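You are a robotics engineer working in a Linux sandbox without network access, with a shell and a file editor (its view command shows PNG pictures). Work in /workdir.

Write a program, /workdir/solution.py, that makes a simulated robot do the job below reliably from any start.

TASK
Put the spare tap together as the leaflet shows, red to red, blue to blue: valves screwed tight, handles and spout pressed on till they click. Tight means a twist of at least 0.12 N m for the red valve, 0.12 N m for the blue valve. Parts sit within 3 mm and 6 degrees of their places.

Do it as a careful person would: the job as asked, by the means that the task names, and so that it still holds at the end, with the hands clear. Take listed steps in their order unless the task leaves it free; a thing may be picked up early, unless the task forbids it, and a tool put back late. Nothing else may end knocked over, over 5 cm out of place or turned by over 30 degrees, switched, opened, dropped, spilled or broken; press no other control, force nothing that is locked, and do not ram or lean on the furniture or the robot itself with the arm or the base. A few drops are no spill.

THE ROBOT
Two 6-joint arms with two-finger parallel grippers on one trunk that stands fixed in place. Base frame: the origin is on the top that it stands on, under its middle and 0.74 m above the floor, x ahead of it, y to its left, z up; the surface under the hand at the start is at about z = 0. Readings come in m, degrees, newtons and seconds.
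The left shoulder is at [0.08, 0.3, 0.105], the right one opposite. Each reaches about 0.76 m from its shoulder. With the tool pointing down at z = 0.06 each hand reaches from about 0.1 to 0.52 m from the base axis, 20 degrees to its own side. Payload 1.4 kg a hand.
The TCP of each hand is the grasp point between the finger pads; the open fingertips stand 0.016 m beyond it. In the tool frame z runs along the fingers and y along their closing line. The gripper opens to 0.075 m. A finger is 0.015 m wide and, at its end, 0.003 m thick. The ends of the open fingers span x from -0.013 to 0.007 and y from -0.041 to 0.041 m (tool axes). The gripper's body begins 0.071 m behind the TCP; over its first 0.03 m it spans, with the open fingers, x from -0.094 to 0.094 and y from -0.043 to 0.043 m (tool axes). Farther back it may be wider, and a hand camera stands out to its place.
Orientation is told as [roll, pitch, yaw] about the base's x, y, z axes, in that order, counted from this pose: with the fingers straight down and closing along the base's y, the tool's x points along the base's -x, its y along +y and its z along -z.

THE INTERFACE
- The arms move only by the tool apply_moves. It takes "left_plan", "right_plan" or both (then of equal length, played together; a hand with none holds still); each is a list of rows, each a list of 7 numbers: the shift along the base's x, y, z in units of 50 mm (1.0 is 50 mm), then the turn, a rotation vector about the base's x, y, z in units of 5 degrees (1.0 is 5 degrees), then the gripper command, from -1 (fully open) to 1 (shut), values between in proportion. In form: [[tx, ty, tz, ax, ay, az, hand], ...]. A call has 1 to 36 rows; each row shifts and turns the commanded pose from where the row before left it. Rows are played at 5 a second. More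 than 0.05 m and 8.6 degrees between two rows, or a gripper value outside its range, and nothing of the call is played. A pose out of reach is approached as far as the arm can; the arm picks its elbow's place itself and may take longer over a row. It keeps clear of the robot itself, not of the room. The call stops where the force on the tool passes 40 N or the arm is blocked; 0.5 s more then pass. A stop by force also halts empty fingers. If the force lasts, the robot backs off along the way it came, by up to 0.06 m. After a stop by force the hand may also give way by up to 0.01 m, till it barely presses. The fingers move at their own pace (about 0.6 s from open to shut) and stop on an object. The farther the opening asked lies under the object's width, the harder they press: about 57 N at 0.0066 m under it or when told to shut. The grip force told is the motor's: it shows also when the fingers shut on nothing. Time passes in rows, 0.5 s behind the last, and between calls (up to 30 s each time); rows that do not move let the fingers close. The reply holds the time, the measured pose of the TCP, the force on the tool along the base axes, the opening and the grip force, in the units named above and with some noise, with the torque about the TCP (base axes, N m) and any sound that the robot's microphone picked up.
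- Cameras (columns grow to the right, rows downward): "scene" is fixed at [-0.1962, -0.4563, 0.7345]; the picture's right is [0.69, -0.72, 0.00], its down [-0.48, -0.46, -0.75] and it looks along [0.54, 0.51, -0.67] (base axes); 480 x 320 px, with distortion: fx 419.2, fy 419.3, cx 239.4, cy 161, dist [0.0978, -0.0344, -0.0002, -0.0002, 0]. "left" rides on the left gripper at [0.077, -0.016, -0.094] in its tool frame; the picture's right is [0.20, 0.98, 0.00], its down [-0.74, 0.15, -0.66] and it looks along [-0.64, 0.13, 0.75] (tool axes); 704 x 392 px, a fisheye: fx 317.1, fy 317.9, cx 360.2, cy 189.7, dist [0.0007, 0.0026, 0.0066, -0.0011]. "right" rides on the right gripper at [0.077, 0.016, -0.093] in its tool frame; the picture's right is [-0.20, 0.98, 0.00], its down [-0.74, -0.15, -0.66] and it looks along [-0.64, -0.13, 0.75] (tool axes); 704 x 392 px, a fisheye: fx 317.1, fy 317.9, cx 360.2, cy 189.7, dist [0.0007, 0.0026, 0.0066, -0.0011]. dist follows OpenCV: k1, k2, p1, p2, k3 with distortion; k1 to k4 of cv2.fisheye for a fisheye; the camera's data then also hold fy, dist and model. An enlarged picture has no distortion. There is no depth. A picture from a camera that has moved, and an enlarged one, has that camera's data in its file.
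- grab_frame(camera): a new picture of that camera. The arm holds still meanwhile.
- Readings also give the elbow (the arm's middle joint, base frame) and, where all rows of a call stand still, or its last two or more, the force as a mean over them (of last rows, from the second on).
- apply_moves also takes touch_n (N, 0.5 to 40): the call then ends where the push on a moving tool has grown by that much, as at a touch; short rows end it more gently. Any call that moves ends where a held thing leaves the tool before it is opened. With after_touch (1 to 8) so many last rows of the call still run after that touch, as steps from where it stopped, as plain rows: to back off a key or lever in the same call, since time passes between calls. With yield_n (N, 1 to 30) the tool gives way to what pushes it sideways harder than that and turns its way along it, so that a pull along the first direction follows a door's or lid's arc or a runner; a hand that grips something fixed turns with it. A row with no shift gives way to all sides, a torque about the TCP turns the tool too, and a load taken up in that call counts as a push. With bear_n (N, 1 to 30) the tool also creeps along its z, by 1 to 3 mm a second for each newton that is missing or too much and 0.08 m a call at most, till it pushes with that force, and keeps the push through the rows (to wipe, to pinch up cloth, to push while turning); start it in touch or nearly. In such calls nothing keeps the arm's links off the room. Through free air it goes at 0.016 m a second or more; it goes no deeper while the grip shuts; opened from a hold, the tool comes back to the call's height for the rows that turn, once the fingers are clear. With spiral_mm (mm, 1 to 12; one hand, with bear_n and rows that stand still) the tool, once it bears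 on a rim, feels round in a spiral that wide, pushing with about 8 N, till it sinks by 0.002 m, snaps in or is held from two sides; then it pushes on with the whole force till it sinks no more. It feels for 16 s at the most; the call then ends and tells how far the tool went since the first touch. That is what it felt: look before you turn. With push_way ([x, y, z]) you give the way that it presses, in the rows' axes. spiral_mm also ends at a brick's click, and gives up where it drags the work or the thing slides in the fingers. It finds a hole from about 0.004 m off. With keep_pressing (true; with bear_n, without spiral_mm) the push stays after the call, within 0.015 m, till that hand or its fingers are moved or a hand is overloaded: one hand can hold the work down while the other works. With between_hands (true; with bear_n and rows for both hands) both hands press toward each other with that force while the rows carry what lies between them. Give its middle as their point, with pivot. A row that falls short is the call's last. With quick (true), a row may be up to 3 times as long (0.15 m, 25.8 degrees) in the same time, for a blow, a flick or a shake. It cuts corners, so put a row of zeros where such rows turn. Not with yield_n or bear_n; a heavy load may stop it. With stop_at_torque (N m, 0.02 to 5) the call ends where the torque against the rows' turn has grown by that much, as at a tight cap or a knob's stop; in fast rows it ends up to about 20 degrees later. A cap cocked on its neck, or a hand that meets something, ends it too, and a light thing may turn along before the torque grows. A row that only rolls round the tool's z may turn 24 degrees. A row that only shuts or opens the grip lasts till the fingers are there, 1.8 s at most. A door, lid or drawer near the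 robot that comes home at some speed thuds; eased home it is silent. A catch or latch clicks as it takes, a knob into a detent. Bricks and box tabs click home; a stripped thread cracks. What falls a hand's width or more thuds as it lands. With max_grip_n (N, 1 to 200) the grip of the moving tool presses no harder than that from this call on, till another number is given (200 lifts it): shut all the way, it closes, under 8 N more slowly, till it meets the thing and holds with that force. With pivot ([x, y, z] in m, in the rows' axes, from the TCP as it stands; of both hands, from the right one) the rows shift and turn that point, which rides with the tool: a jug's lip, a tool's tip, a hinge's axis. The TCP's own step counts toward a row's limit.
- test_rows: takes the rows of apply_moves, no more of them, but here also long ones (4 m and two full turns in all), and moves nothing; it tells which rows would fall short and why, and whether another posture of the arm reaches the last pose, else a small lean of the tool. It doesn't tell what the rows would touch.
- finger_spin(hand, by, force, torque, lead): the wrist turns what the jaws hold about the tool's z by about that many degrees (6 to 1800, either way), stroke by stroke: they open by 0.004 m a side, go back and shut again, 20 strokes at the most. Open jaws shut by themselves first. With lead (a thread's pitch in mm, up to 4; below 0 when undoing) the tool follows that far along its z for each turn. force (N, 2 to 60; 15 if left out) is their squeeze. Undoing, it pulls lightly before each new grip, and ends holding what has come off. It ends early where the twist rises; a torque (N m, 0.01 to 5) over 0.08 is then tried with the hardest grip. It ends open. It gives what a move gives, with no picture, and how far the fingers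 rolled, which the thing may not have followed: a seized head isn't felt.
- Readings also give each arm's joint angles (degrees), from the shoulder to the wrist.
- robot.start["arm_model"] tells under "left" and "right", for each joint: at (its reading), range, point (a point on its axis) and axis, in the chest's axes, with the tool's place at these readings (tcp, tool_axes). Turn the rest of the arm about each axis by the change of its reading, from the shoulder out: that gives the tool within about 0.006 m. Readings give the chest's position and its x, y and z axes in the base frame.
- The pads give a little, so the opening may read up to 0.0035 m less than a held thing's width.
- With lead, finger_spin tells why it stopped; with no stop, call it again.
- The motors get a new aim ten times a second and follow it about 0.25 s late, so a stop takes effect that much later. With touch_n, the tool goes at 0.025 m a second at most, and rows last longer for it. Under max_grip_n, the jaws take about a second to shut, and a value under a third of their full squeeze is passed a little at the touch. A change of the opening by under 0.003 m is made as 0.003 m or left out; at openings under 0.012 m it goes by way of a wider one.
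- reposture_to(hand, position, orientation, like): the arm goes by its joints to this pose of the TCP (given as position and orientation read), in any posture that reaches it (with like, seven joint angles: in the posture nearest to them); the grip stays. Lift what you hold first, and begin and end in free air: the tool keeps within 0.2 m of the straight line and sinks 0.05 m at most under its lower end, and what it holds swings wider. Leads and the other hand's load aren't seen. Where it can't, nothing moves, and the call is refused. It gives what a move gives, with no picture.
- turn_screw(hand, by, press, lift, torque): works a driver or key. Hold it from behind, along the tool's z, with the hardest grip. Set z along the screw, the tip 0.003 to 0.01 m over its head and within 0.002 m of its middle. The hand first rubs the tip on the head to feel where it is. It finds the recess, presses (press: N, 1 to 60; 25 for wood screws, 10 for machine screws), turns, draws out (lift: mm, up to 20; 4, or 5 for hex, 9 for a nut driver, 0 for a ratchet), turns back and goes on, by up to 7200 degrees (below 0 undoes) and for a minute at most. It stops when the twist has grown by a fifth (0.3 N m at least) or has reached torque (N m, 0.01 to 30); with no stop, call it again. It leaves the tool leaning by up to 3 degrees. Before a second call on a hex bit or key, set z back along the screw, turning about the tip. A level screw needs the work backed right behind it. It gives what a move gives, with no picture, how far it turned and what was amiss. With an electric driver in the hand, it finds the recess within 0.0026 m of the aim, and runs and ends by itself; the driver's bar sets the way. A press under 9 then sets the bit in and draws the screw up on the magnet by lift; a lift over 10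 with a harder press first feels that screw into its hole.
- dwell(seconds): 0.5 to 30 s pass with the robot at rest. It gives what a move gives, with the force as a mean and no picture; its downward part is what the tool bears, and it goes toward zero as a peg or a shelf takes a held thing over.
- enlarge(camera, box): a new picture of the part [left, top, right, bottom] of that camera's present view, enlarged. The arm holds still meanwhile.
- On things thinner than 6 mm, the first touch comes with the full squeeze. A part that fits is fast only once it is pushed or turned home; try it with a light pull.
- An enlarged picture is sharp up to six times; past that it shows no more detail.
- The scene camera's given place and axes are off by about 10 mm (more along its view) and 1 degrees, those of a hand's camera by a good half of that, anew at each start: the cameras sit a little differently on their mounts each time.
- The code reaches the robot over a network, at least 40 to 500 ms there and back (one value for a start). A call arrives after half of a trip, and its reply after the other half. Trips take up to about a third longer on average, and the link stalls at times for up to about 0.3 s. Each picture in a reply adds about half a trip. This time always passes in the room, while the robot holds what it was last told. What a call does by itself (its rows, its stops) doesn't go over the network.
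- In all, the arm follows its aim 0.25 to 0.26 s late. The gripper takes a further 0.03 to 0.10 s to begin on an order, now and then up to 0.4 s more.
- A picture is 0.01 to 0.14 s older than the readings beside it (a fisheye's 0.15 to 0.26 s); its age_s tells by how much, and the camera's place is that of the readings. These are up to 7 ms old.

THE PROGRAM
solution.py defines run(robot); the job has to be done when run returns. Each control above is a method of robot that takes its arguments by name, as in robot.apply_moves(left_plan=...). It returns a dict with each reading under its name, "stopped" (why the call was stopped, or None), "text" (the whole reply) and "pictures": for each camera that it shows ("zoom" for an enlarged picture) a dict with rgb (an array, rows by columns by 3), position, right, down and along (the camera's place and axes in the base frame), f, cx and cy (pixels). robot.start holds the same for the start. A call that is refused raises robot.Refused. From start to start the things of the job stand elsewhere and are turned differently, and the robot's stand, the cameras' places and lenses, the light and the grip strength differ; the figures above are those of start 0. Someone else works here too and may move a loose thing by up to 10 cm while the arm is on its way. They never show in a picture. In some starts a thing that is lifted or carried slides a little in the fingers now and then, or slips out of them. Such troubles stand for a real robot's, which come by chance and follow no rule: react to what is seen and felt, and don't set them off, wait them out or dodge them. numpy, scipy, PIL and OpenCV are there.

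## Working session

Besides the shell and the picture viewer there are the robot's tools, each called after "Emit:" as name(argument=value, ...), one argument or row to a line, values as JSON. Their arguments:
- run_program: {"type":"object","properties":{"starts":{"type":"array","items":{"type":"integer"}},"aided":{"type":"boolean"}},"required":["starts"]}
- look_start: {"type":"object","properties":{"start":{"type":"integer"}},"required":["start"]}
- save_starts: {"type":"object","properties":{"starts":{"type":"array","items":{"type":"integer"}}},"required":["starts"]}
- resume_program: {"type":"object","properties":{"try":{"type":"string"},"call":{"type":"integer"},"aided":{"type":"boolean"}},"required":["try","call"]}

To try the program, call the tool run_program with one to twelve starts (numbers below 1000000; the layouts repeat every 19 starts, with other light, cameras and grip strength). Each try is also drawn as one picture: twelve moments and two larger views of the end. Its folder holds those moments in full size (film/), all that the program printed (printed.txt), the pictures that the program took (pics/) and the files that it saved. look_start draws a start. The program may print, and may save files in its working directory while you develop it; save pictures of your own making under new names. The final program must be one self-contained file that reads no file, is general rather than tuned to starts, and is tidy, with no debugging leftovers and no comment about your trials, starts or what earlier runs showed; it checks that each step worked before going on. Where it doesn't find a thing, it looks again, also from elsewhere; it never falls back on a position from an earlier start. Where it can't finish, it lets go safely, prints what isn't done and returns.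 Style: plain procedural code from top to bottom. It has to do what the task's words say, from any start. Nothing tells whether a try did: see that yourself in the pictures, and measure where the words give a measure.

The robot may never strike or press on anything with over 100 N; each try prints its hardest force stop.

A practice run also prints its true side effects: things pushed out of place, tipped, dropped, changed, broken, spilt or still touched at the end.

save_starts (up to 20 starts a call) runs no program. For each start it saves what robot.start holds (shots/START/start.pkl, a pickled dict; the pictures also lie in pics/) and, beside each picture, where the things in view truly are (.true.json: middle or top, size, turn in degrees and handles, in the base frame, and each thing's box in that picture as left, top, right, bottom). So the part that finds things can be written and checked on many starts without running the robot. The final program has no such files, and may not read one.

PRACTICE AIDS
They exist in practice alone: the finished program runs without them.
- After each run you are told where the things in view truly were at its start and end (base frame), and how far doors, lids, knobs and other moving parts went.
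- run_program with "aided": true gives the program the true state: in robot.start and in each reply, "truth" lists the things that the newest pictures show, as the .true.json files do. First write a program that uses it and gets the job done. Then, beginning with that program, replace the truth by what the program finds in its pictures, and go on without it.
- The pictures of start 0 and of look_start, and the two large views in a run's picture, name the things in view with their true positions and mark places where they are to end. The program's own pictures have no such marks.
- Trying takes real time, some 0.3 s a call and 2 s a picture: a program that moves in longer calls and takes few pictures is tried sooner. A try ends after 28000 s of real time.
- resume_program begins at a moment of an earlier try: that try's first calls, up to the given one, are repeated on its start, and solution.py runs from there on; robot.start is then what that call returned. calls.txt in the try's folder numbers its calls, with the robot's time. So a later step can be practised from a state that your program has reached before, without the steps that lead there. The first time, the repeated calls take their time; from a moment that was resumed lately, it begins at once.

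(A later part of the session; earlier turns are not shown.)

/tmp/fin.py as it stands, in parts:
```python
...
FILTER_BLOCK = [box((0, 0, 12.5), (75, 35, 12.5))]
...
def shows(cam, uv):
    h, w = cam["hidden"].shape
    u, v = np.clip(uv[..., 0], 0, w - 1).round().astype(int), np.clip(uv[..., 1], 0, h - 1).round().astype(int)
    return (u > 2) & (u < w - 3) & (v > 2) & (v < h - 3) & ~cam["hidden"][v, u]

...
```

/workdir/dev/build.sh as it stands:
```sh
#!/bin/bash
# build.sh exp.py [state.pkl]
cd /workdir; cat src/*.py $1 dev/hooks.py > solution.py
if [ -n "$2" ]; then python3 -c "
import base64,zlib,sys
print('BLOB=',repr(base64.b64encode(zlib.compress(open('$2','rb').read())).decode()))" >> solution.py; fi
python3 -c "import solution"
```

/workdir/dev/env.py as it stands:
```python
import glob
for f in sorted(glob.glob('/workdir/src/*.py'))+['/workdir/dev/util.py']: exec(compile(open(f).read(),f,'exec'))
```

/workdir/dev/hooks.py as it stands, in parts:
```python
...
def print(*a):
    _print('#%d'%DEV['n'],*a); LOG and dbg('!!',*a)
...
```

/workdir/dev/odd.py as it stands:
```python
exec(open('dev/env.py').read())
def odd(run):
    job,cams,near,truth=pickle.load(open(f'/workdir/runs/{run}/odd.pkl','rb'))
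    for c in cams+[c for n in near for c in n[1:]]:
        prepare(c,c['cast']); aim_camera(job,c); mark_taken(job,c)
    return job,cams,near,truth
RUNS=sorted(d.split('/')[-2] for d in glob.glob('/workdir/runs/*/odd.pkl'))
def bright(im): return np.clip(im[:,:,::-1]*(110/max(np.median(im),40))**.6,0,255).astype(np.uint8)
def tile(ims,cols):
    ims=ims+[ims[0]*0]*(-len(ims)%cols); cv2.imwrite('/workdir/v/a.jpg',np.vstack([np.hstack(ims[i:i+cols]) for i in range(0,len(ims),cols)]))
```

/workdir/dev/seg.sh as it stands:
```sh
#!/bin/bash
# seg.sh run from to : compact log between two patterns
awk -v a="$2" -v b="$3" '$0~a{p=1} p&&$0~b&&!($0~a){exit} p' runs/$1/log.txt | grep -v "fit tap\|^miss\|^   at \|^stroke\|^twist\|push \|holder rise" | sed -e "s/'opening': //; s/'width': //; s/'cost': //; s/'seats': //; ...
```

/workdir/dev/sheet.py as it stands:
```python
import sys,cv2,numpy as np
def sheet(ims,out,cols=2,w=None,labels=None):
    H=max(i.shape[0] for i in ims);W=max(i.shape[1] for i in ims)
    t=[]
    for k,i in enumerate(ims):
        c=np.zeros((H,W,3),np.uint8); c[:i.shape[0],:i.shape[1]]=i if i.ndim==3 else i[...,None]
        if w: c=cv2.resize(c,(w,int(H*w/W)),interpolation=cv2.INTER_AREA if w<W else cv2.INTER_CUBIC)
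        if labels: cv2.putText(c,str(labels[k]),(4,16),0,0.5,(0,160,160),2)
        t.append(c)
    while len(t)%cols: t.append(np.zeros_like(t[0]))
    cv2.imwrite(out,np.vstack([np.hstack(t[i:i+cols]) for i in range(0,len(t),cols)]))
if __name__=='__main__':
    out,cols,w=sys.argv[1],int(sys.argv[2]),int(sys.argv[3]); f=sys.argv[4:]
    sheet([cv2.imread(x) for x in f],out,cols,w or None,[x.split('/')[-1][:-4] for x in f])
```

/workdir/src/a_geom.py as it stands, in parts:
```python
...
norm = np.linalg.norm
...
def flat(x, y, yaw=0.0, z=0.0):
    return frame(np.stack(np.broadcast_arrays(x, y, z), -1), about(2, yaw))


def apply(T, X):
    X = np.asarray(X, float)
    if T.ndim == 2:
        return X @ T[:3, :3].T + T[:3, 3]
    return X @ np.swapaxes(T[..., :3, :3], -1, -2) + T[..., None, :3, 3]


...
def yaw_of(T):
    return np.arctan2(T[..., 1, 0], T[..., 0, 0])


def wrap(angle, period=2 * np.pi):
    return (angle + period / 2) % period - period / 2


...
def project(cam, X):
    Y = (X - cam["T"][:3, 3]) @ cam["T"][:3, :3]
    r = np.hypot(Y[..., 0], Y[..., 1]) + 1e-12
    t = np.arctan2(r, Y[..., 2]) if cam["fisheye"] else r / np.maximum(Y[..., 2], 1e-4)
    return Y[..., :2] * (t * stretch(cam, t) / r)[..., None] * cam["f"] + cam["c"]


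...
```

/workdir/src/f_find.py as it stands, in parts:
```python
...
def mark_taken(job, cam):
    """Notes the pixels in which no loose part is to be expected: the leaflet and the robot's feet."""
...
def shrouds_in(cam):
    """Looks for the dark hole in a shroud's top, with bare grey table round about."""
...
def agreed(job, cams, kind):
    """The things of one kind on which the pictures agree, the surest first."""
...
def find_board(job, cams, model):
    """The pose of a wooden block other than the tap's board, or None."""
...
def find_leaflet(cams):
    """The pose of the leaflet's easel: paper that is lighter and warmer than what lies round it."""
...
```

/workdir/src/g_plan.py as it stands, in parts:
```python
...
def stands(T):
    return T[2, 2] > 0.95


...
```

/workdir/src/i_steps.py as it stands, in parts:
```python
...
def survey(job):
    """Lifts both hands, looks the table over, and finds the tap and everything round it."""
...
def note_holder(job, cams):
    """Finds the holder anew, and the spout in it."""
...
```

```bash
cd /workdir && R=runs/039_start3; python3 dev/sheet.py v/a.jpg 3 600 $R/d084* $R/d085* $R/d098*; dev/seg.sh 039_start41 "mark spout" "DONE" 200 | grep -v "fit holder\| holder q" | awk '!/spout q=/ || NR%1==0' | cut -c1-150 | sed -n '1,200p' | grep -v "^ d[0-9]* spout q=0.[5-9]" | head -120
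```

```text
== mark spout call 448 t 964.3
toppled [0.58]
likeliest spout [0.54 0.54 0.54 0.54 0.4 0.37 0.35 0.35 0.35 0.34] [ 312.52 -359.82 14.53] [ 0.13 0.98 -0.11]
spout {0.04, 0.01, 0.13, False, 0.5, 'right', 'to_seat': False} [0. 1. 0.] [ 0.36 -0.56 0.01]
 d166 spout q=0.48 n=214 [-6.5 4. -1. -1.5 2.6 -4.2]
gap 0.01 0.01 [-0.7 1.3 3.9]
 d171 spout q=0.47 n=248 [ 0. -0.7 0.1 0.5 0.3 0.3]
slide -13.42 -11.64 [ 1.28 -0.63 9.21 -1.41 1.4 -83.35] 30.44
 d174 spout q=0.49 n=242 [-0.2 -0.7 -0.2 -0.2 0.1 -1.1]
 out 0.0 [-0.63 0.57 8.07] lean -0.28 drag -26.30
 d177 spout q=0.48 n=250 [ 0.5 0.1 -0.3 -0.6 0.5 -0.9]
 out 6.0 [-2. 1.22 12.7 ] lean -0.04 drag -25.89
 d180 spout q=0.44 n=256 [ 0.3 0.4 0.2 -0.2 0.4 -0.2]
 out 11.99 [-4.67 2.96 16.85] lean 0.28 drag -26.20
 d183 spout q=0.49 n=267 [-1.5 0.9 4.6 1.1 -0.3 2.8]
 out 18.0 [-1.68 1.81 24.9 ] lean -1.20 drag -24.33
 out 24.00 [-1.57 1.26 30.99] lean -0.37 drag -25.40
 d191 spout q=0.40 n=288 [0.2 0.1 1.1 0.5 0.2 0.5]
 #514 right {'bear_n': 2} F [0.5, -0.1, -0.4] gap 0.01 | 
put down [-1.51 3.14 0.69 -0.14 0.22 -0.44]
toppled [0.84]
 d192 spout q=0.39 n=199 [-6.2 7. -2.7 0.8 -0.1 2. ]
 d193 spout q=0.39 n=199 [-6.2 7. -2.7 0.8 -0.1 2. ]
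 d194 spout q=0.39 n=198 [-6.1 7.1 -3.1 0.9 -0.1 2.1]
likeliest spout [0.65 0.65 0.65 0.65 0.65 0.65 0.34 0.34 0.32 0.3 ] [ 361.81 -476.27 9.5 ] [ 0.02 1. -0. ]
spout {0.04, 0.01, 1.0, True, 0.78, 'right', 'to_seat': True} [ 0.77 0. -0.64] [ 0.29 -0.11 0.08]
gap 0.01 0.01 [ 0.8 0.5 -0.9]
== mark lined_spout call 550 t 1139.6
 #551 right {'bear_n': 4} F [-0.2, -0.7, 3.0] gap 0.01 | 
 #552 right {'bear_n': 8, 'spiral_mm': 4} F [-1.6, 0.2, 6.4] gap 0.01 | the right tool went since the first touch: [0.0, -0.00, -0.00]
 d215 spout q=0.40 n=186 [-7. 1.8 1.8 1.9 -0.6 1. ]
 d216 spout q=0.40 n=230 [ 1.8 -0.6 2.5 0.7 -5.7 0.9]
 d218 spout q=0.46 n=195 [ 1.3 0. -1. -0.8 -1.8 -0.8]
 d219 spout q=0.49 n=231 [ 2. 0.4 -0.6 -1. -1.8 -0.5]
!! spout: the spout can't be lined up with its place
 d236 spout q=0.45 n=235 [ 1.1 0.3 1.7 0.7 -0.1 -0.4]
 #591 right {'bear_n': 2} F [1.0, 1.5, 2.1] gap 0.01 | 
put down [-0.69 -4.09 -0.8 -0.07 0.31 -0.17]
toppled []
 d237 spout q=0.47 n=193 [-2.5 -0.9 -7.4 -0.3 1.3 -0.6]
 d238 spout q=0.47 n=193 [-2.5 -0.9 -7.4 -0.3 1.3 -0.6]
 d239 spout q=0.48 n=193 [-2.5 -0.9 -7.8 -0.5 2. -0.5]
spout {0.04, 0.01, 1.0, True, 0.81, 'right', 'to_seat': True} [ 0.71 0. -0.71] [ 0.29 -0.11 0.08]
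gap 0.01 0.01 [ 0.2 -0.5 1.3]
 d245 spout q=0.47 n=159 [-0.5 0.1 1.3 0.4 0.5 -0.4]
 #611 right {} F [-0.2, -0.4, -0.9] gap 0.0 | stopped in row 7 (right hand): the held thing left the tool
!! spout: the right arm was stopped on its way: stopped in row 7 (right hand): the held thing left the tool; the commanded pose is now the measured on
toppled []
likeliest spout [0.57 0.57 0.57 0.57 0.37 0.37 0.36 0.36 0.16 0.16] [370.59 216.83 6.52] [0.02 1. 0.03]
spout {0.04, 0.01, 1.0, True, 1.0, 'right', 'to_seat': True} [ 0.71 0. -0.71] [ 0.29 -0.11 0.08]
gap 0.01 0.01 [1.2 1.4 0.7]
 d256 spout q=0.47 n=179 [-7.1 1.3 0.8 2.9 3. -2.8]
 d257 spout q=0.40 n=215 [-0.8 -2. 4.3 2.1 -1.2 0.4]
 d260 spout q=0.46 n=226 [-0.5 -0.8 2.7 -0.5 0.1 1.2]
 d263 spout q=0.47 n=209 [0.1 0.5 3.1 0.7 0.2 0.6]
 d266 spout q=0.45 n=211 [ 1. 1.2 1.5 -0.2 -0.2 -0.2]
== mark lined_spout call 657 t 1357.7
 #658 right {'bear_n': 4} F [-1.1, 0.7, 0.5] gap 0.01 | 
 #659 right {'bear_n': 8, 'spiral_mm': 4} F [-1.3, 0.0, -0.7] gap 0.01 | the right tool went since the first touch: [0.00, -0.00, -0.03] stopped in ro
toppled [0.5]
 d268 spout q=0.30 n=159 [-7.5 2.7 -1.4 0.3 0.2 -0.7]
 d269 spout q=0.30 n=159 [-7.5 2.7 -1.4 0.3 0.2 -0.7]
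 d270 spout q=0.29 n=167 [-9. 7.5 6.7 -0.8 -0.2 1.2]
likeliest spout [0.53 0.52 0.52 0.51 0.51 0.5 0.43 0.42 0.23 0.23] [250.36 -85.08 51.89] [ 1. -0.05 -0.03]
!! spout: no hand can get at the spout
toppled []
 d274 spout q=0.33 n=159 [-0. 10. 2. -0.8 1. 2.7]
 d275 spout q=0.33 n=159 [-0. 10. 2. -0.8 1. 2.7]
 d276 spout q=0.40 n=134 [ 2.9 10.8 2.3 -0.2 -2.4 4.3]
 d278 spout q=0.41 n=204 [-0. 0. 0. 0. -0. 0.]
likeliest spout [0.41 0.38 0.38 0.38 0.37 0.37 0.36 0.36 0.34 0.34] [240.1 -68.43 57.94] [1. 0.06 0.07]
toppled []
toppled []
 d279 spout q=0.26 n=197 [-0. 0. 0. -0. -0. -0.]
likeliest spout [0.26 0.26 0.25 0.25 0.23 0.23 0.22 0.22] [356.19 411.79 45.04] [ 0.7 -0.71 0.02]
toppled []
toppled []
!! spout: no hand can get at the spout
toppled []
 d281 spout q=0.36 n=163 [-5.3 -4.8 -4.2 -1.3 0.4 6.3]
 d282 spout q=0.36 n=163 [-5.3 -4.8 -4.2 -1.3 0.4 6.3]
 d283 spout q=0.36 n=170 [ 1.9 -11.4 -5.5 -3.6 0.8 -6.3]
 d285 spout q=0.39 n=211 [ 0. -0. 0. -0. 0. -0.]
likeliest spout [0.39 0.39 0.39 0.39 0.37 0.36 0.36 0.36 0.34 0.34] [ 233.68 -110.6 42.96] [ 0.9 -0.41 -0.16]
toppled []
toppled []
 d287 spout q=0.37 n=151 [ 7.1 -5.7 5.9 1. -1.3 0.2]
 d288 spout q=0.37 n=151 [ 7.1 -5.7 5.9 1. -1.3 0.2]
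 d289 spout q=0.37 n=171 [ 5.8 -6.4 9.2 -0. -1.6 0.1]
 d291 spout q=0.45 n=141 [ 0. -0. -0. 0. 0. 0.]
likeliest spout [0.45 0.42 0.42 0.38 0.38 0.37 0.34 0.28 0.28 0.28] [250.6 -65.88 48.76] [ 1. -0.06 0.05]
!! spout: no hand can get at the spout
toppled []
 d293 spout q=0.44 n=149 [ -0.4 -10.4 -4.8 -1.1 -0. -5.7]
 d294 spout q=0.44 n=149 [ -0.4 -10.4 -4.8 -1.1 -0. -5.7]
 d295 spout q=0.44 n=149 [ 0.1 -10.1 -5.7 -1.3 0.2 -5.7]
 d296 spout q=0.35 n=276 [ 1.2 3. -2.5 -2.6 -0.3 -1.6]
likeliest spout [0.67 0.66 0.65 0.65 0.39 0.39 0.35 0.35 0.33 0.33] [236.21 -50.75 67.35] [-0.55 0.42 -0.72]
spout {0.04, 0.01, 1.0, False, 0.5, 'right', 'to_seat': False} [-0.87 0. 0.5 ] [ 0.36 -0.56 0.01]
 d299 spout q=0.48 n=467 [ 0.7 -0.3 2.7 -0.3 1.4 -0.4]
 d301 spout q=0.48 n=622 [ 0.1 -0.7 0.8 0.6 -0.7 -0.4]
gap 0.01 0.01 [ 0.4 -0.1 0.1]
 d303 spout q=0.39 n=626 [ 1.3 1.3 9.7 -0.5 -1.4 2.2]
 d304 spout q=0.38 n=750 [-1. 0.8 -2.3 -0.3 -0.6 -0.3]
 d305 spout q=0.28 n=599 [ 0. 0.6 4.3 -0.5 -2.3 0.2]
 #724 right {'bear_n': 2} F [0.0, 0.2, -0.9] gap 0.01 | 
put down [-0.57 20.11 0.53 -0.3 -0.01 -0.13]
toppled [0.71]
 d306 spout q=0.39 n=215 [ 2.5 -0.7 1.8 2.6 -0.8 -0.1]
 d307 spout q=0.39 n=215 [ 2.5 -0.7 1.8 2.6 -0.8 -0.1]
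 d308 spout q=0.41 n=213 [ 2.4 -1.2 1.8 4.4 -0.8 -0.1]
 d309 spout q=0.43 n=369 [-2.4 -7.1 -9.9 -0.6 1.8 -2.5]
spout {0.04, 0.01, 1.0, True, 0.67, 'right', 'to_seat': True} [ 0.77 0. -0.64] [ 0.29 -0.11 0.08]
gap 0.01 0.01 [1.8 0. 1.9]
 d315 spout q=0.48 n=197 [-0.9 -0.6 1.1 1.1 0.9 0.5]
== mark lined_spout call 767 t 1606.5
 #768 right {'bear_n': 4} F [0.1, -0.3, 1.3] gap 0.01 | 
toppled [0.5]
spout {0.04, 0.01, 0.12, True, 1.87, 'right', 'to_seat': True} [ 0.34 0. -0.94] [ 0.29 -0.11 0.08]
```

View /workdir/v/a.jpg

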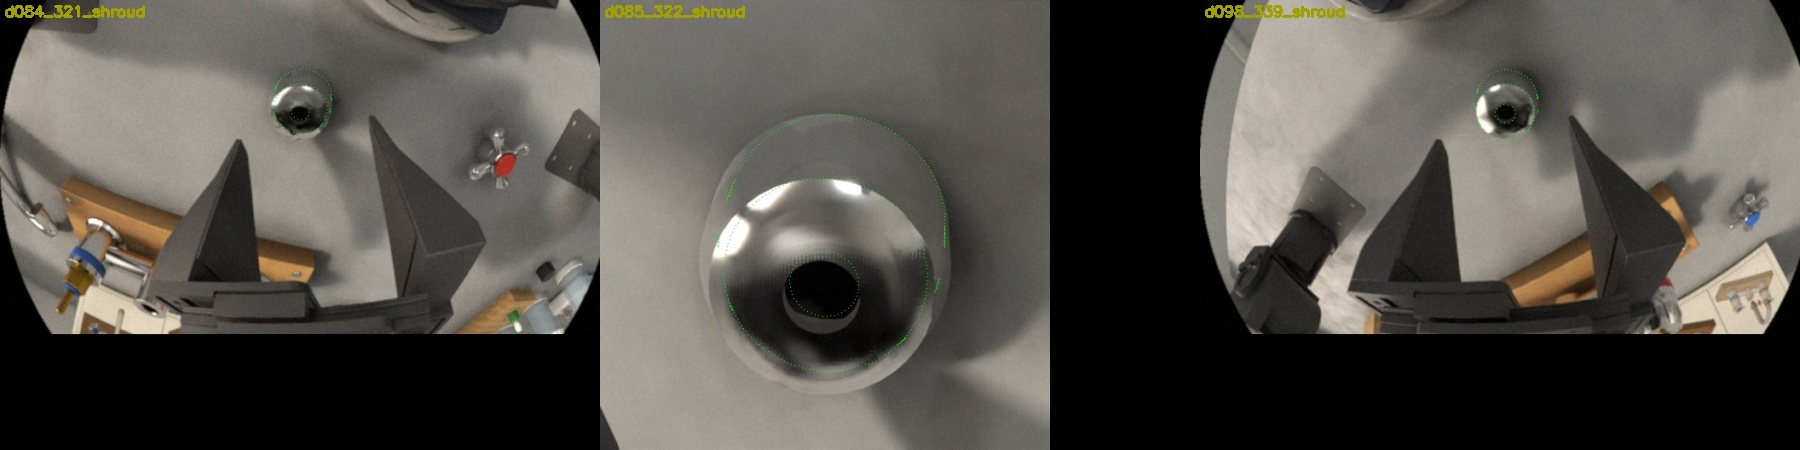

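```bash
cd /workdir && R=runs/039_start41; awk '/mark lined_spout call 550/{p=NR} {a[NR]=$0} END{for(i=p-14;i<p+36;i++)print a[i]}' $R/log.txt | cut -c1-260 | sed -E 's/ +/ /g'; echo; awk '/mark lined_spout call 657/{p=NR} {a[NR]=$0} END{for(i=p-16;i<p+6;i++)print a[i]}' $R/log.txt | cut -c1-360| sed -E 's/ +/ /g'
```

```text
 d205 fit spout q=0.57 n=207 moved [ 0.3 -0.5 2.1 1.9 -0.7 0.4]
miss [0.8 4.19 6.53 0.74 1.06 1.07]
 d206 fit tap q=0.63 n=232 moved [-0.4 -0.6 2.2 -0.8 -0.7 -0.1]
 d207 fit spout q=0.58 n=170 moved [-0.3 0.1 -1.3 -1.2 0.8 -0.5]
 d208 fit spout q=0.55 n=203 moved [ 0.6 0.3 1.1 0.7 -0.3 -0.2]
miss [-0.59 -0.83 -1.9 -0.45 -1.82 -0.92]
 d209 fit tap q=0.65 n=244 moved [-0.8 0.3 0.8 -0. -0.7 -0.2]
 d210 fit spout q=0.58 n=169 moved [-0.5 -0.1 -1.6 -0.9 0.1 0.1]
 d211 fit spout q=0.56 n=202 moved [ 0.5 0. 1.8 1.1 -0.2 -0.1]
miss [ 0.36 -0.73 2.09 0.37 -0.31 -0.28]
 d212 fit tap q=0.66 n=253 moved [ 0.2 -0.9 0.1 -0.2 -1. -0.2]
 d213 fit spout q=0.57 n=171 moved [-0.5 -0.2 -1.6 -1.1 0.2 0.1]
 d214 fit spout q=0.57 n=207 moved [ 0.2 -0.1 1.7 1.5 -0.7 0.4]
miss [ 0.01 -0.48 0.63 0.46 0.12 0.96]
== mark lined_spout call 550 t 1139.6
 #551 right {'bear_n': 4} F [-0.2, -0.7, 3.0] gap 0.0176 | 
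 at [ 0.29 -6.03 18.85 -1.54 0.3 0.79]
 #552 right {'bear_n': 8, 'spiral_mm': 4} F [-1.6, 0.2, 6.4] gap 0.0173 | the right tool went since the first touch: [0.0, -0.0005, -0.0017]
 at [ 0.78 -11.87 16.84 -6.55 0.11 2.05]
 at [ 0.78 -11.87 16.84 -6.55 0.11 2.05]
 d215 fit spout q=0.40 n=186 moved [-7. 1.8 1.8 1.9 -0.6 1. ]
 d216 fit spout q=0.40 n=230 moved [ 1.8 -0.6 2.5 0.7 -5.7 0.9]
 d217 fit tap q=0.71 n=247 moved [0.5 2.6 1.8 0.7 0.9 0.2]
 d218 fit spout q=0.46 n=195 moved [ 1.3 0. -1. -0.8 -1.8 -0.8]
 d219 fit spout q=0.49 n=231 moved [ 2. 0.4 -0.6 -1. -1.8 -0.5]
miss [ 0.56 14. 2.74 3.79 -1.66 -1.75]
 d220 fit tap q=0.72 n=233 moved [0.1 1.5 1.1 0.4 1.2 0.1]
 d221 fit spout q=0.53 n=198 moved [-0.4 0.2 0.6 0.5 0.4 -0. ]
 d222 fit spout q=0.52 n=234 moved [ 0.3 -0.1 -0. -0. -0.1 0. ]
miss [-1.19 -0.39 0.84 -0.51 0.62 0.15]
 d223 fit tap q=0.70 n=224 moved [ 0.8 0.6 2.8 1.1 1.2 -0. ]
 d224 fit spout q=0.51 n=196 moved [-0.1 0.4 0.2 -0.1 0.2 -0.1]
 d225 fit spout q=0.52 n=234 moved [ 0.2 -0.3 -0.2 -0. -0.3 0.1]
miss [ 2.22 1.03 -1.52 -0.07 0.47 0.08]
 d226 fit tap q=0.69 n=229 moved [ 0.5 0.6 2. 0.2 1.2 -0.2]
 d227 fit spout q=0.51 n=200 moved [-0.6 -0.2 -0.1 0.1 0.2 0.1]
 d228 fit spout q=0.52 n=234 moved [ 0.5 0.1 0.2 0.1 -0.2 -0. ]
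miss [-0.97 -0.15 0.81 0.03 -0.69 0.08]
 d229 fit tap q=0.69 n=236 moved [0.5 0.8 2.8 1.2 0.2 0. ]
 d230 fit spout q=0.50 n=200 moved [-0.5 -0.2 -0.2 0. 0.2 0.1]
 d231 fit spout q=0.52 n=234 moved [ 0.6 0.2 0.2 -0.1 -0.2 -0.1]
miss [ 1.21 -1.15 -1.44 0.81 1.13 0.05]
 d232 fit tap q=0.70 n=234 moved [-0.4 1.9 1.4 0.3 1. 0.1]
 d233 fit spout q=0.52 n=196 moved [-0.2 0.2 0.1 -0. 0.2 -0. ]
 d234 fit spout q=0.52 n=234 moved [ 0.2 -0.2 -0.1 0.1 -0.1 0.1]
miss [-2.27 0.43 1.29 -0.13 -1.11 -0.11]
!! spout: the spout can't be lined up with its place
 d235 fit spout q=0.50 n=199 moved [-2.4 -1.9 -3.2 -0.9 -0.6 0.7]
 d236 fit spout q=0.45 n=235 moved [ 1.1 0.3 1.7 0.7 -0.1 -0.4]
 at [-0.74 5.97 -0.16 -0.17 0.3 -0.17]

 d255 fit tap q=0.65 n=252 moved [ 0. 0.2 -0.5 -0.2 0.1 -0.1]
 d256 fit spout q=0.47 n=179 moved [-7.1 1.3 0.8 2.9 3. -2.8]
 d257 fit spout q=0.40 n=215 moved [-0.8 -2. 4.3 2.1 -1.2 0.4]
miss [-9.62 -7.2 15.65 0.14 5.23 -2.05]
 d258 fit tap q=0.70 n=259 moved [-0.1 -0. -1.2 0.1 0.7 0. ]
 d259 fit spout q=0.52 n=194 moved [-2.7 -7.6 -3.6 3.9 0. 0.3]
 d260 fit spout q=0.46 n=226 moved [-0.5 -0.8 2.7 -0.5 0.1 1.2]
miss [ 5.66 -3.63 0.07 0.03 4.01 1.16]
 d261 fit tap q=0.68 n=329 moved [-0.7 0.5 -1.2 0.3 0.3 0.1]
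 d262 fit spout q=0.56 n=184 moved [ 3.5 2.3 -0.1 0.6 -2.1 -2. ]
 d263 fit spout q=0.47 n=209 moved [0.1 0.5 3.1 0.7 0.2 0.6]
miss [-5.92 6.05 2.67 1.87 0.82 -1.32]
 d264 fit tap q=0.69 n=283 moved [-1.2 -0.1 -1.2 -0.1 0.8 0.1]
 d265 fit spout q=0.53 n=192 moved [-0.8 -0.4 -3. -0.4 -1.2 -1. ]
 d266 fit spout q=0.45 n=211 moved [ 1. 1.2 1.5 -0.2 -0.2 -0.2]
miss [-0.18 0.24 -0.24 0.47 -0.04 -1.28]
== mark lined_spout call 657 t 1357.7
 #658 right {'bear_n': 4} F [-1.1, 0.7, 0.5] gap 0.0173 | 
 at [ 0.33 -0.69 26.3 0.16 -0.23 -1.21]
 #659 right {'bear_n': 8, 'spiral_mm': 4} F [-1.3, 0.0, -0.7] gap 0.0166 | the right tool went since the first touch: [0.0089, -0.0076, -0.0305] stopped in row 10 (right hand): it sank and bears again, or is held from two sides
 at [-8.47 7.02 -3.88 0.93 -0.3 -1.29]
 d267 fit tap q=0.68 n=283 moved [-3.1 -0.9 1.5 -0.2 0.2 0.1]
```

```bash
cd /workdir && R=runs/039_start41; python3 dev/sheet.py v/a.jpg 3 620 $R/d212* $R/d213* $R/d214* $R/d264* $R/d265* $R/d266*
```

```text
(no output)
```

View /workdir/v/a.jpg

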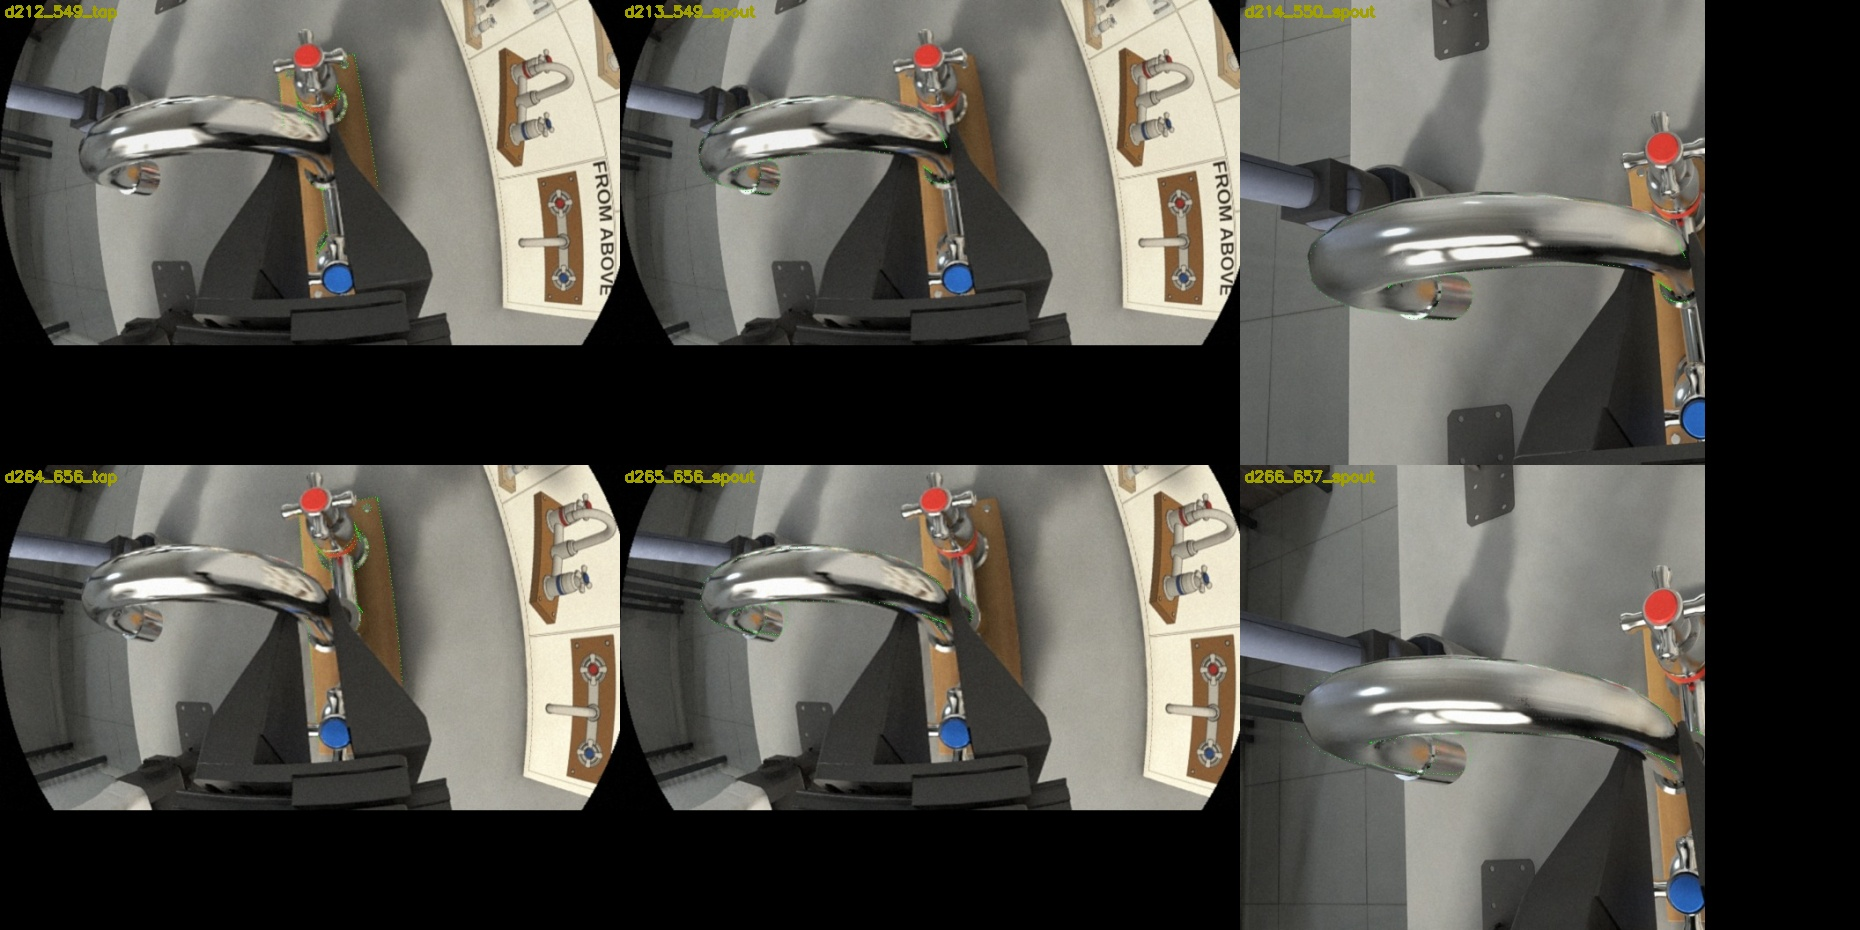

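```bash
cd /workdir
cp -r src dev/src_ctx10a; cat dev/exp12.py; dev/build.sh dev/exp12.py; cat dev/t17.py | head -30
```

```text
KEEP=[]
_look=look
def look(job,arm):
    cam=_look(job,arm); KEEP.append(cam); return cam
def run(robot):
    job=new_job(robot); survey(job)
    pickle.dump(({k:v for k,v in job.items() if k!='robot'},[{k:c[k] for k in('rgb','f','c','fisheye','dist','hand','q','slack','gap','T','tool','cast')} for c in KEEP],[],[]),open('odd.pkl','wb'))
    print({k:(T[:3,3]*1e3).round() for k,T in {**job['parts'],**job['things']}.items()})
exec(open('dev/env.py').read())
for s in map(int,sys.argv[1:]) if sys.argv[1:] else sorted(SURVEYS):
    job,cams,tr=survey(s); job['things']=th={}; t0=time.time()
    def err(name,T,M=np.eye(4)):
        p=(T@M)[:2,3]; c=[t for t in tr if t['name']==name]
        return round(min(norm(p-t['centre'][:2]) for t in c)*1000) if c and T is not None else '?'
    th['leaflet']=find_leaflet(cams); o=['leaf',err('tap leaflet',th['leaflet'],flat(.0965,0))]; t1=time.time()
    for c in cams: mark_taken(job,c)
    T=find_board(job,cams,HOLDER)
    if T is not None:
        th['holder']=T; S,q=find_spout(cams,T); o+=['hold',err('valve holder',T),'spout',err('swan spout',S,flat(.0515,0)),round(q,2)]
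    T=find_board(job,cams,FILTER_BLOCK)
    if T is not None:
        th['kit']=flat(*T[:2,3],wrap(yaw_of(T),np.pi)); o+=['kit',err('spout holder',T)]
    t2=time.time()
    for k,n in(('valve','%s valve'),('handle','%s cross handle'),('shroud','valve shroud')):
        o+=['|',k[0]]+[f"{err(n%f['colour'] if f['colour'] else n,f['T'],MIDDLES[k])}:{f['score']:.2f}" for f in agreed(job,cams,k)[:4]]
    print(s,*o,'t %.0f %.0f %.0f'%(t1-t0,t2-t1,time.time()-t2),flush=True)
```

Emit:
run_program(
  starts=[39],
  aided=true,
)

```text
start 39: the program ran to its end; ended at 25 s after 16 calls; force stops 0; side effects: none; picture: runs/040_start39/film.png
truly, at the start (base frame, m): valve shroud middle [0.229, 0.424, 0.014], turned 11.0 degrees; red valve middle [0.389, -0.229, 0.013], turned 84.0 degrees; red cross handle middle [0.071, 0.148, 0.014], turned -144.0 degrees; blue valve middle [0.228, -0.217, 0.011], turned -5.0 degrees; blue cross handle middle [0.3, 0.31, 0.014], turned -42.0 degrees; swan spout middle [0.234, -0.157, 0.089], turned -88.0 degrees; valve holder middle [0.293, -0.225, 0.014], turned -84.0 degrees; filter spout middle [0.337, 0.498, 0.085], turned -30.0 degrees; spout holder middle [0.31, 0.53, 0.013], turned -90.0 degrees; hose connector middle [0.27, 0.53, 0.036], turned -90.0 degrees; tap leaflet middle [0.539, 0.025, 0.133], turned -90.0 degrees; flow knob middle [0.18, 0.53, 0.011], turned -90.0 degrees; filter housing middle [0.375, 0.635, 0.051], turned -90.0 degrees; filter housing middle [0.28, 0.635, 0.051], turned -90.0 degrees; filter housing middle [0.185, 0.635, 0.051], turned -90.0 degrees
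truly, at the end (base frame, m): valve shroud middle [0.142, 0.243, 0.014], turned -32.0 degrees; valve shroud middle [0.229, 0.424, 0.014], turned 11.0 degrees; red valve middle [0.389, -0.229, 0.013], turned 84.0 degrees; red cross handle middle [0.071, 0.148, 0.014], turned -144.0 degrees; blue valve middle [0.228, -0.217, 0.011], turned -5.0 degrees; blue cross handle middle [0.3, 0.31, 0.014], turned -42.0 degrees; swan spout middle [0.234, -0.157, 0.089], turned -88.0 degrees; filter spout middle [0.337, 0.498, 0.085], turned -30.0 degrees; hose connector middle [0.27, 0.53, 0.036], turned -90.0 degrees; spout holder middle [0.31, 0.53, 0.013], turned -90.0 degrees; flow knob middle [0.18, 0.53, 0.011], turned -90.0 degrees; valve holder middle [0.293, -0.225, 0.014], turned -84.0 degrees; filter housing middle [0.28, 0.635, 0.051], turned -90.0 degrees; filter housing middle [0.185, 0.635, 0.051], turned -90.0 degrees; filter housing middle [0.375, 0.635, 0.051], turned -90.0 degrees
#16 {'spout': array([ 281., -150.,   28.]), 'red valve': array([ 378., -253.,   15.]), 'blue valve': array([ 221., -184.,   15.]), 'red handle': array([ 61., 148.,   0.]), 'blue handle': array([287., 315.,   0.]), 'red shroud': array([215., 426.,   0.]), 'blue shroud': array([ 165., -153.,    0.]), 'leaflet': array([433.,  32.,   0.]), 'holder': array([ 291., -221.,    0.]), 'kit': array([293., 535.,   0.])}
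```

```bash
cd /workdir && cat > /tmp/c.py <<'E'
exec(open('dev/odd.py').read())
job,cams,_,_=odd('040_start39'); ims=[]
P=np.array([.130,.245,.027])
for c in cams:
    F=shrouds_in(c); print(c['hand'],[( (f['T'][:2,3]*1e3).round().tolist(),round(f['score'],2)) for f in F])
    im=bright(c['rgb']).copy(); im[c['taken']]//=2; u=project(c,P)
    if shows(c,u) or 1: cv2.circle(im,tuple(int(v) for v in np.clip(u,-999,999)),22,(0,255,0),1)
    if c['hand']=='left' or shows(c,u): ims.append(im)
print([((f['T'][:2,3]*1e3).round().tolist(),round(f['score'],2)) for f in agreed(job,cams,'shroud')])
tile(ims[:9],3)
E
python3 /tmp/c.py
```

```text
left [([216.0, 425.0], 0.97)]
right []
left [([137.0, -276.0], 0.37), ([70.0, 165.0], 0.48)]
right [([85.0, 142.0], 0.35), ([53.0, 132.0], 0.31), ([152.0, -155.0], 0.58)]
left []
right [([183.0, -158.0], 0.26), ([213.0, -174.0], 0.26), ([379.0, -195.0], 0.27), ([192.0, -185.0], 0.3)]
left [([163.0, -278.0], 0.34), ([46.0, 139.0], 0.27), ([70.0, 166.0], 0.55)]
right [([139.0, 232.0], 0.33), ([54.0, 132.0], 0.3), ([201.0, -136.0], 0.2), ([173.0, -149.0], 0.59)]
left [([586.0, 889.0], 0.22), ([490.0, 750.0], 0.36), ([287.0, 333.0], 0.55), ([248.0, 772.0], 0.89), ([214.0, 427.0], 0.86), ([141.0, 248.0], 0.37)]
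right [([175.0, -46.0], 0.29), ([165.0, -72.0], 0.41), ([153.0, -95.0], 0.48)]
[([215.0, 426.0], 0.85), ([165.0, -153.0], 0.37), ([70.0, 166.0], 0.34), ([140.0, 241.0], 0.32), ([287.0, 333.0], 0.25), ([137.0, -276.0], 0.23), ([51.0, 134.0], 0.23), ([163.0, -278.0], 0.21), ([201.0, -180.0], 0.18), ([153.0, -95.0], 0.12), ([165.0, -72.0], 0.1), ([85.0, 142.0], 0.09), ([379.0, -195.0], 0.09), ([175.0, -46.0], 0.07), ([201.0, -136.0], 0.05)]
```

View /workdir/v/a.jpg

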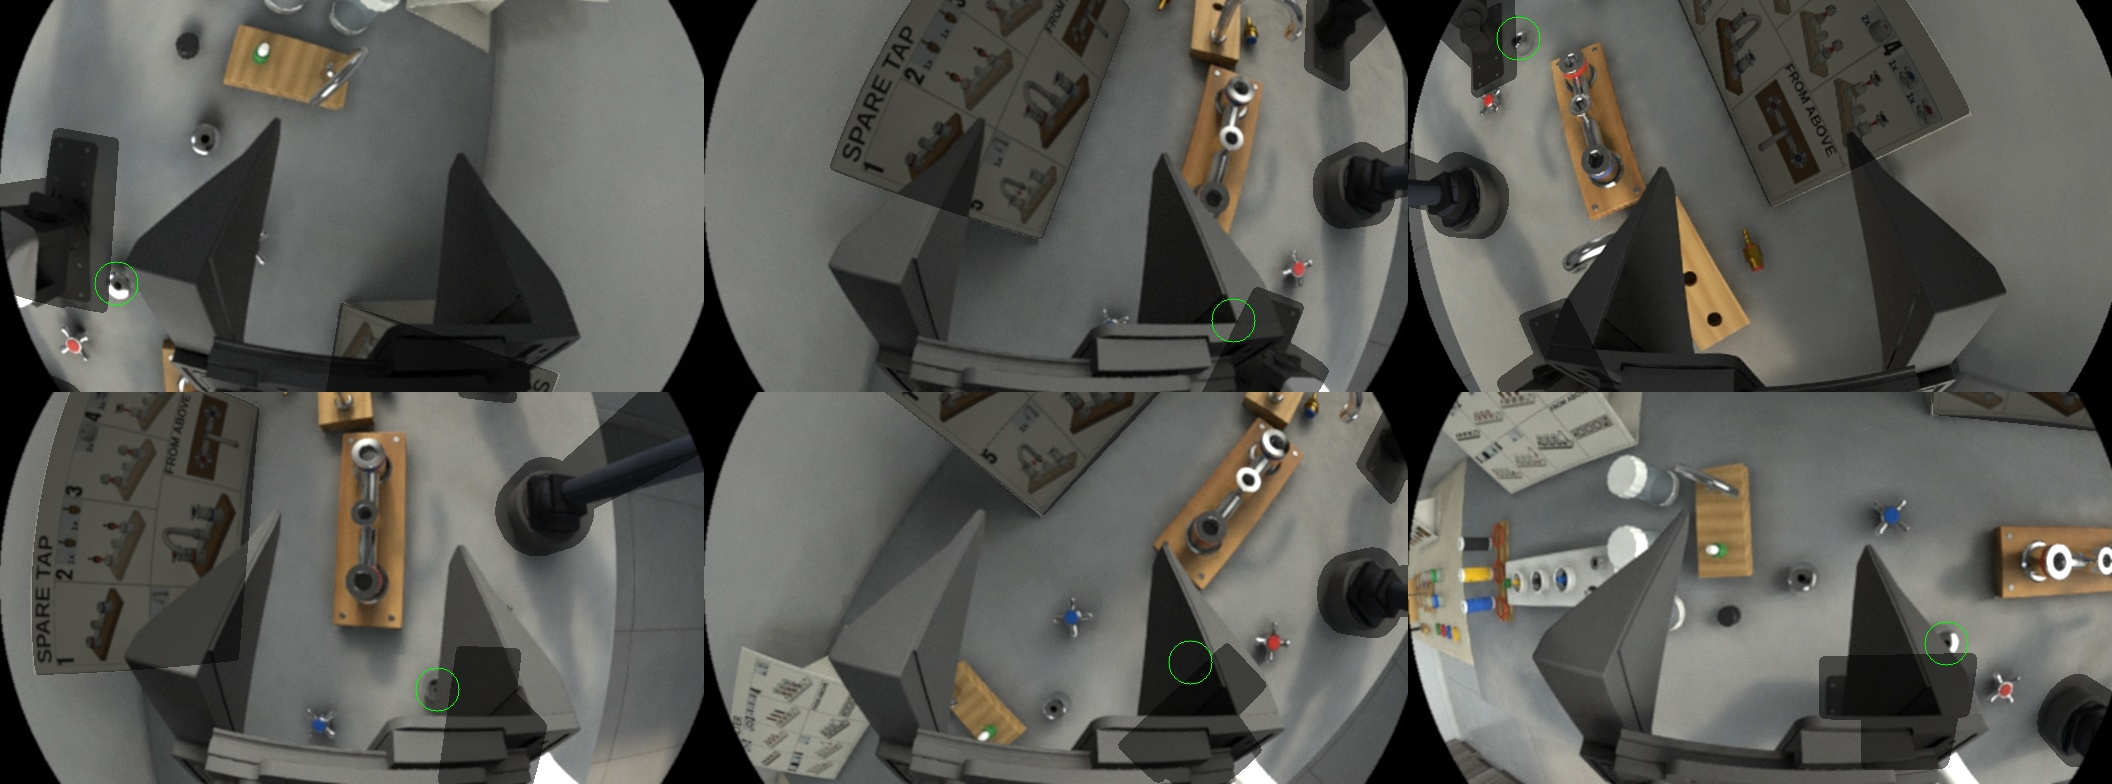

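```bash
cd /workdir && cat > dev/t50.py <<'E'
# shroud finder ranks over all cached surveys
exec(open('dev/odd.py').read())
def one(tag,job,cams,truth):
    job['things']=th={}; job['parts']={}; job.setdefault('on_tap',set()); job.setdefault('fallen',set())
    for a in job['arms'].values(): a['load']=None
    th['leaflet']=find_leaflet(cams)
    for c in cams: mark_taken(job,c)
    note_holder(job,cams); T=find_board(job,cams,FILTER_BLOCK)
    if T is not None: th['kit']=flat(*T[:2,3],wrap(yaw_of(T),np.pi))
    for k in('valve','handle'):
        for f in agreed(job,cams,k):
            job['parts'].setdefault(f['colour']+' '+k,f['T'])
    F=agreed(job,cams,'shroud'); S=job['parts'].get('spout')
    sp=[t['centre'] for t in truth if t['name']=='swan spout']
    print(tag,' '.join(('*' if any(norm(f['T'][:2,3]-t['centre'][:2])<.025 for t in truth if t['name']=='valve shroud') else '')+'%.2f'%f['score'] for f in F[:6]),'| spout',round(norm(apply(S,[.048,0,.063])-sp[0])*1e3) if sp and S is not None else None,'holder',stands(th['holder']) if 'holder' in th else None,flush=True)
dbg=lambda *a:None
sh=lambda *P:[{'name':'valve shroud','centre':np.array(p)} for p in P]
for s in sys.argv[1:]:
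    if s=='39': job,cams,_,_=odd('040_start39'); one(s,job,cams,sh((.142,.243),(.229,.424)))
    elif s in('22','41'): job,cams,_,_=odd('035_start'+s); one(s,job,cams,sh((.192,.127),(.111,-.036)))
    else: one(s,*survey(int(s)))
E
(python3 dev/t50.py 0 1 2 3 4 5 6 7 8 9 39 > /tmp/o1 2>&1 &  python3 dev/t50.py 10 11 12 13 14 15 16 17 18 22 41 > /tmp/o2 2>&1; wait); cat /tmp/o1 /tmp/o2
```

```text
0 *1.53 *0.98 0.25 0.20 0.14 0.13 | spout 4 holder True
1 *1.05 *0.79 0.31 0.19 0.18 0.17 | spout 5 holder True
2 *1.01 *0.83 0.28 0.22 0.16 0.13 | spout 10 holder True
3 *1.49 *1.47 0.54 0.25 0.14 0.10 | spout 10 holder False
4 *1.06 *1.03 0.21 | spout 9 holder True
5 *1.63 *1.10 0.26 0.17 0.16 0.15 | spout 2 holder True
6 *0.63 *0.61 0.40 0.37 0.32 0.19 | spout 3 holder True
7 *1.36 *1.31 0.07 | spout 10 holder True
8 *1.71 *1.69 0.35 0.30 0.18 | spout 3 holder True
9 *1.42 *0.67 0.19 0.10 0.09 0.08 | spout 7 holder True
39 *0.85 0.37 0.34 *0.32 0.25 0.23 | spout None holder True
10 *1.20 *1.16 0.19 0.14 0.11 0.11 | spout 9 holder True
11 *1.05 *0.87 0.33 0.16 0.12 0.09 | spout 7 holder True
12 *1.36 *1.08 0.19 0.09 0.06 0.04 | spout 5 holder True
13 *1.55 *1.31 0.41 0.26 0.20 *0.19 | spout 19 holder True
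14 *1.55 *0.62 0.17 0.05 0.05 | spout 6 holder True
15 *1.55 *0.62 0.40 0.22 0.19 0.15 | spout 64 holder True
16 *0.63 *0.55 0.24 0.21 0.10 0.10 | spout 6 holder True
17 *1.46 *0.91 0.21 0.15 0.15 0.14 | spout 10 holder True
18 *1.65 *1.01 0.21 0.20 0.19 0.13 | spout 9 holder True
22 *1.54 *1.48 0.44 0.15 0.09 0.07 | spout None holder False
41 *1.60 *1.46 0.44 0.31 0.22 0.15 | spout None holder False
```

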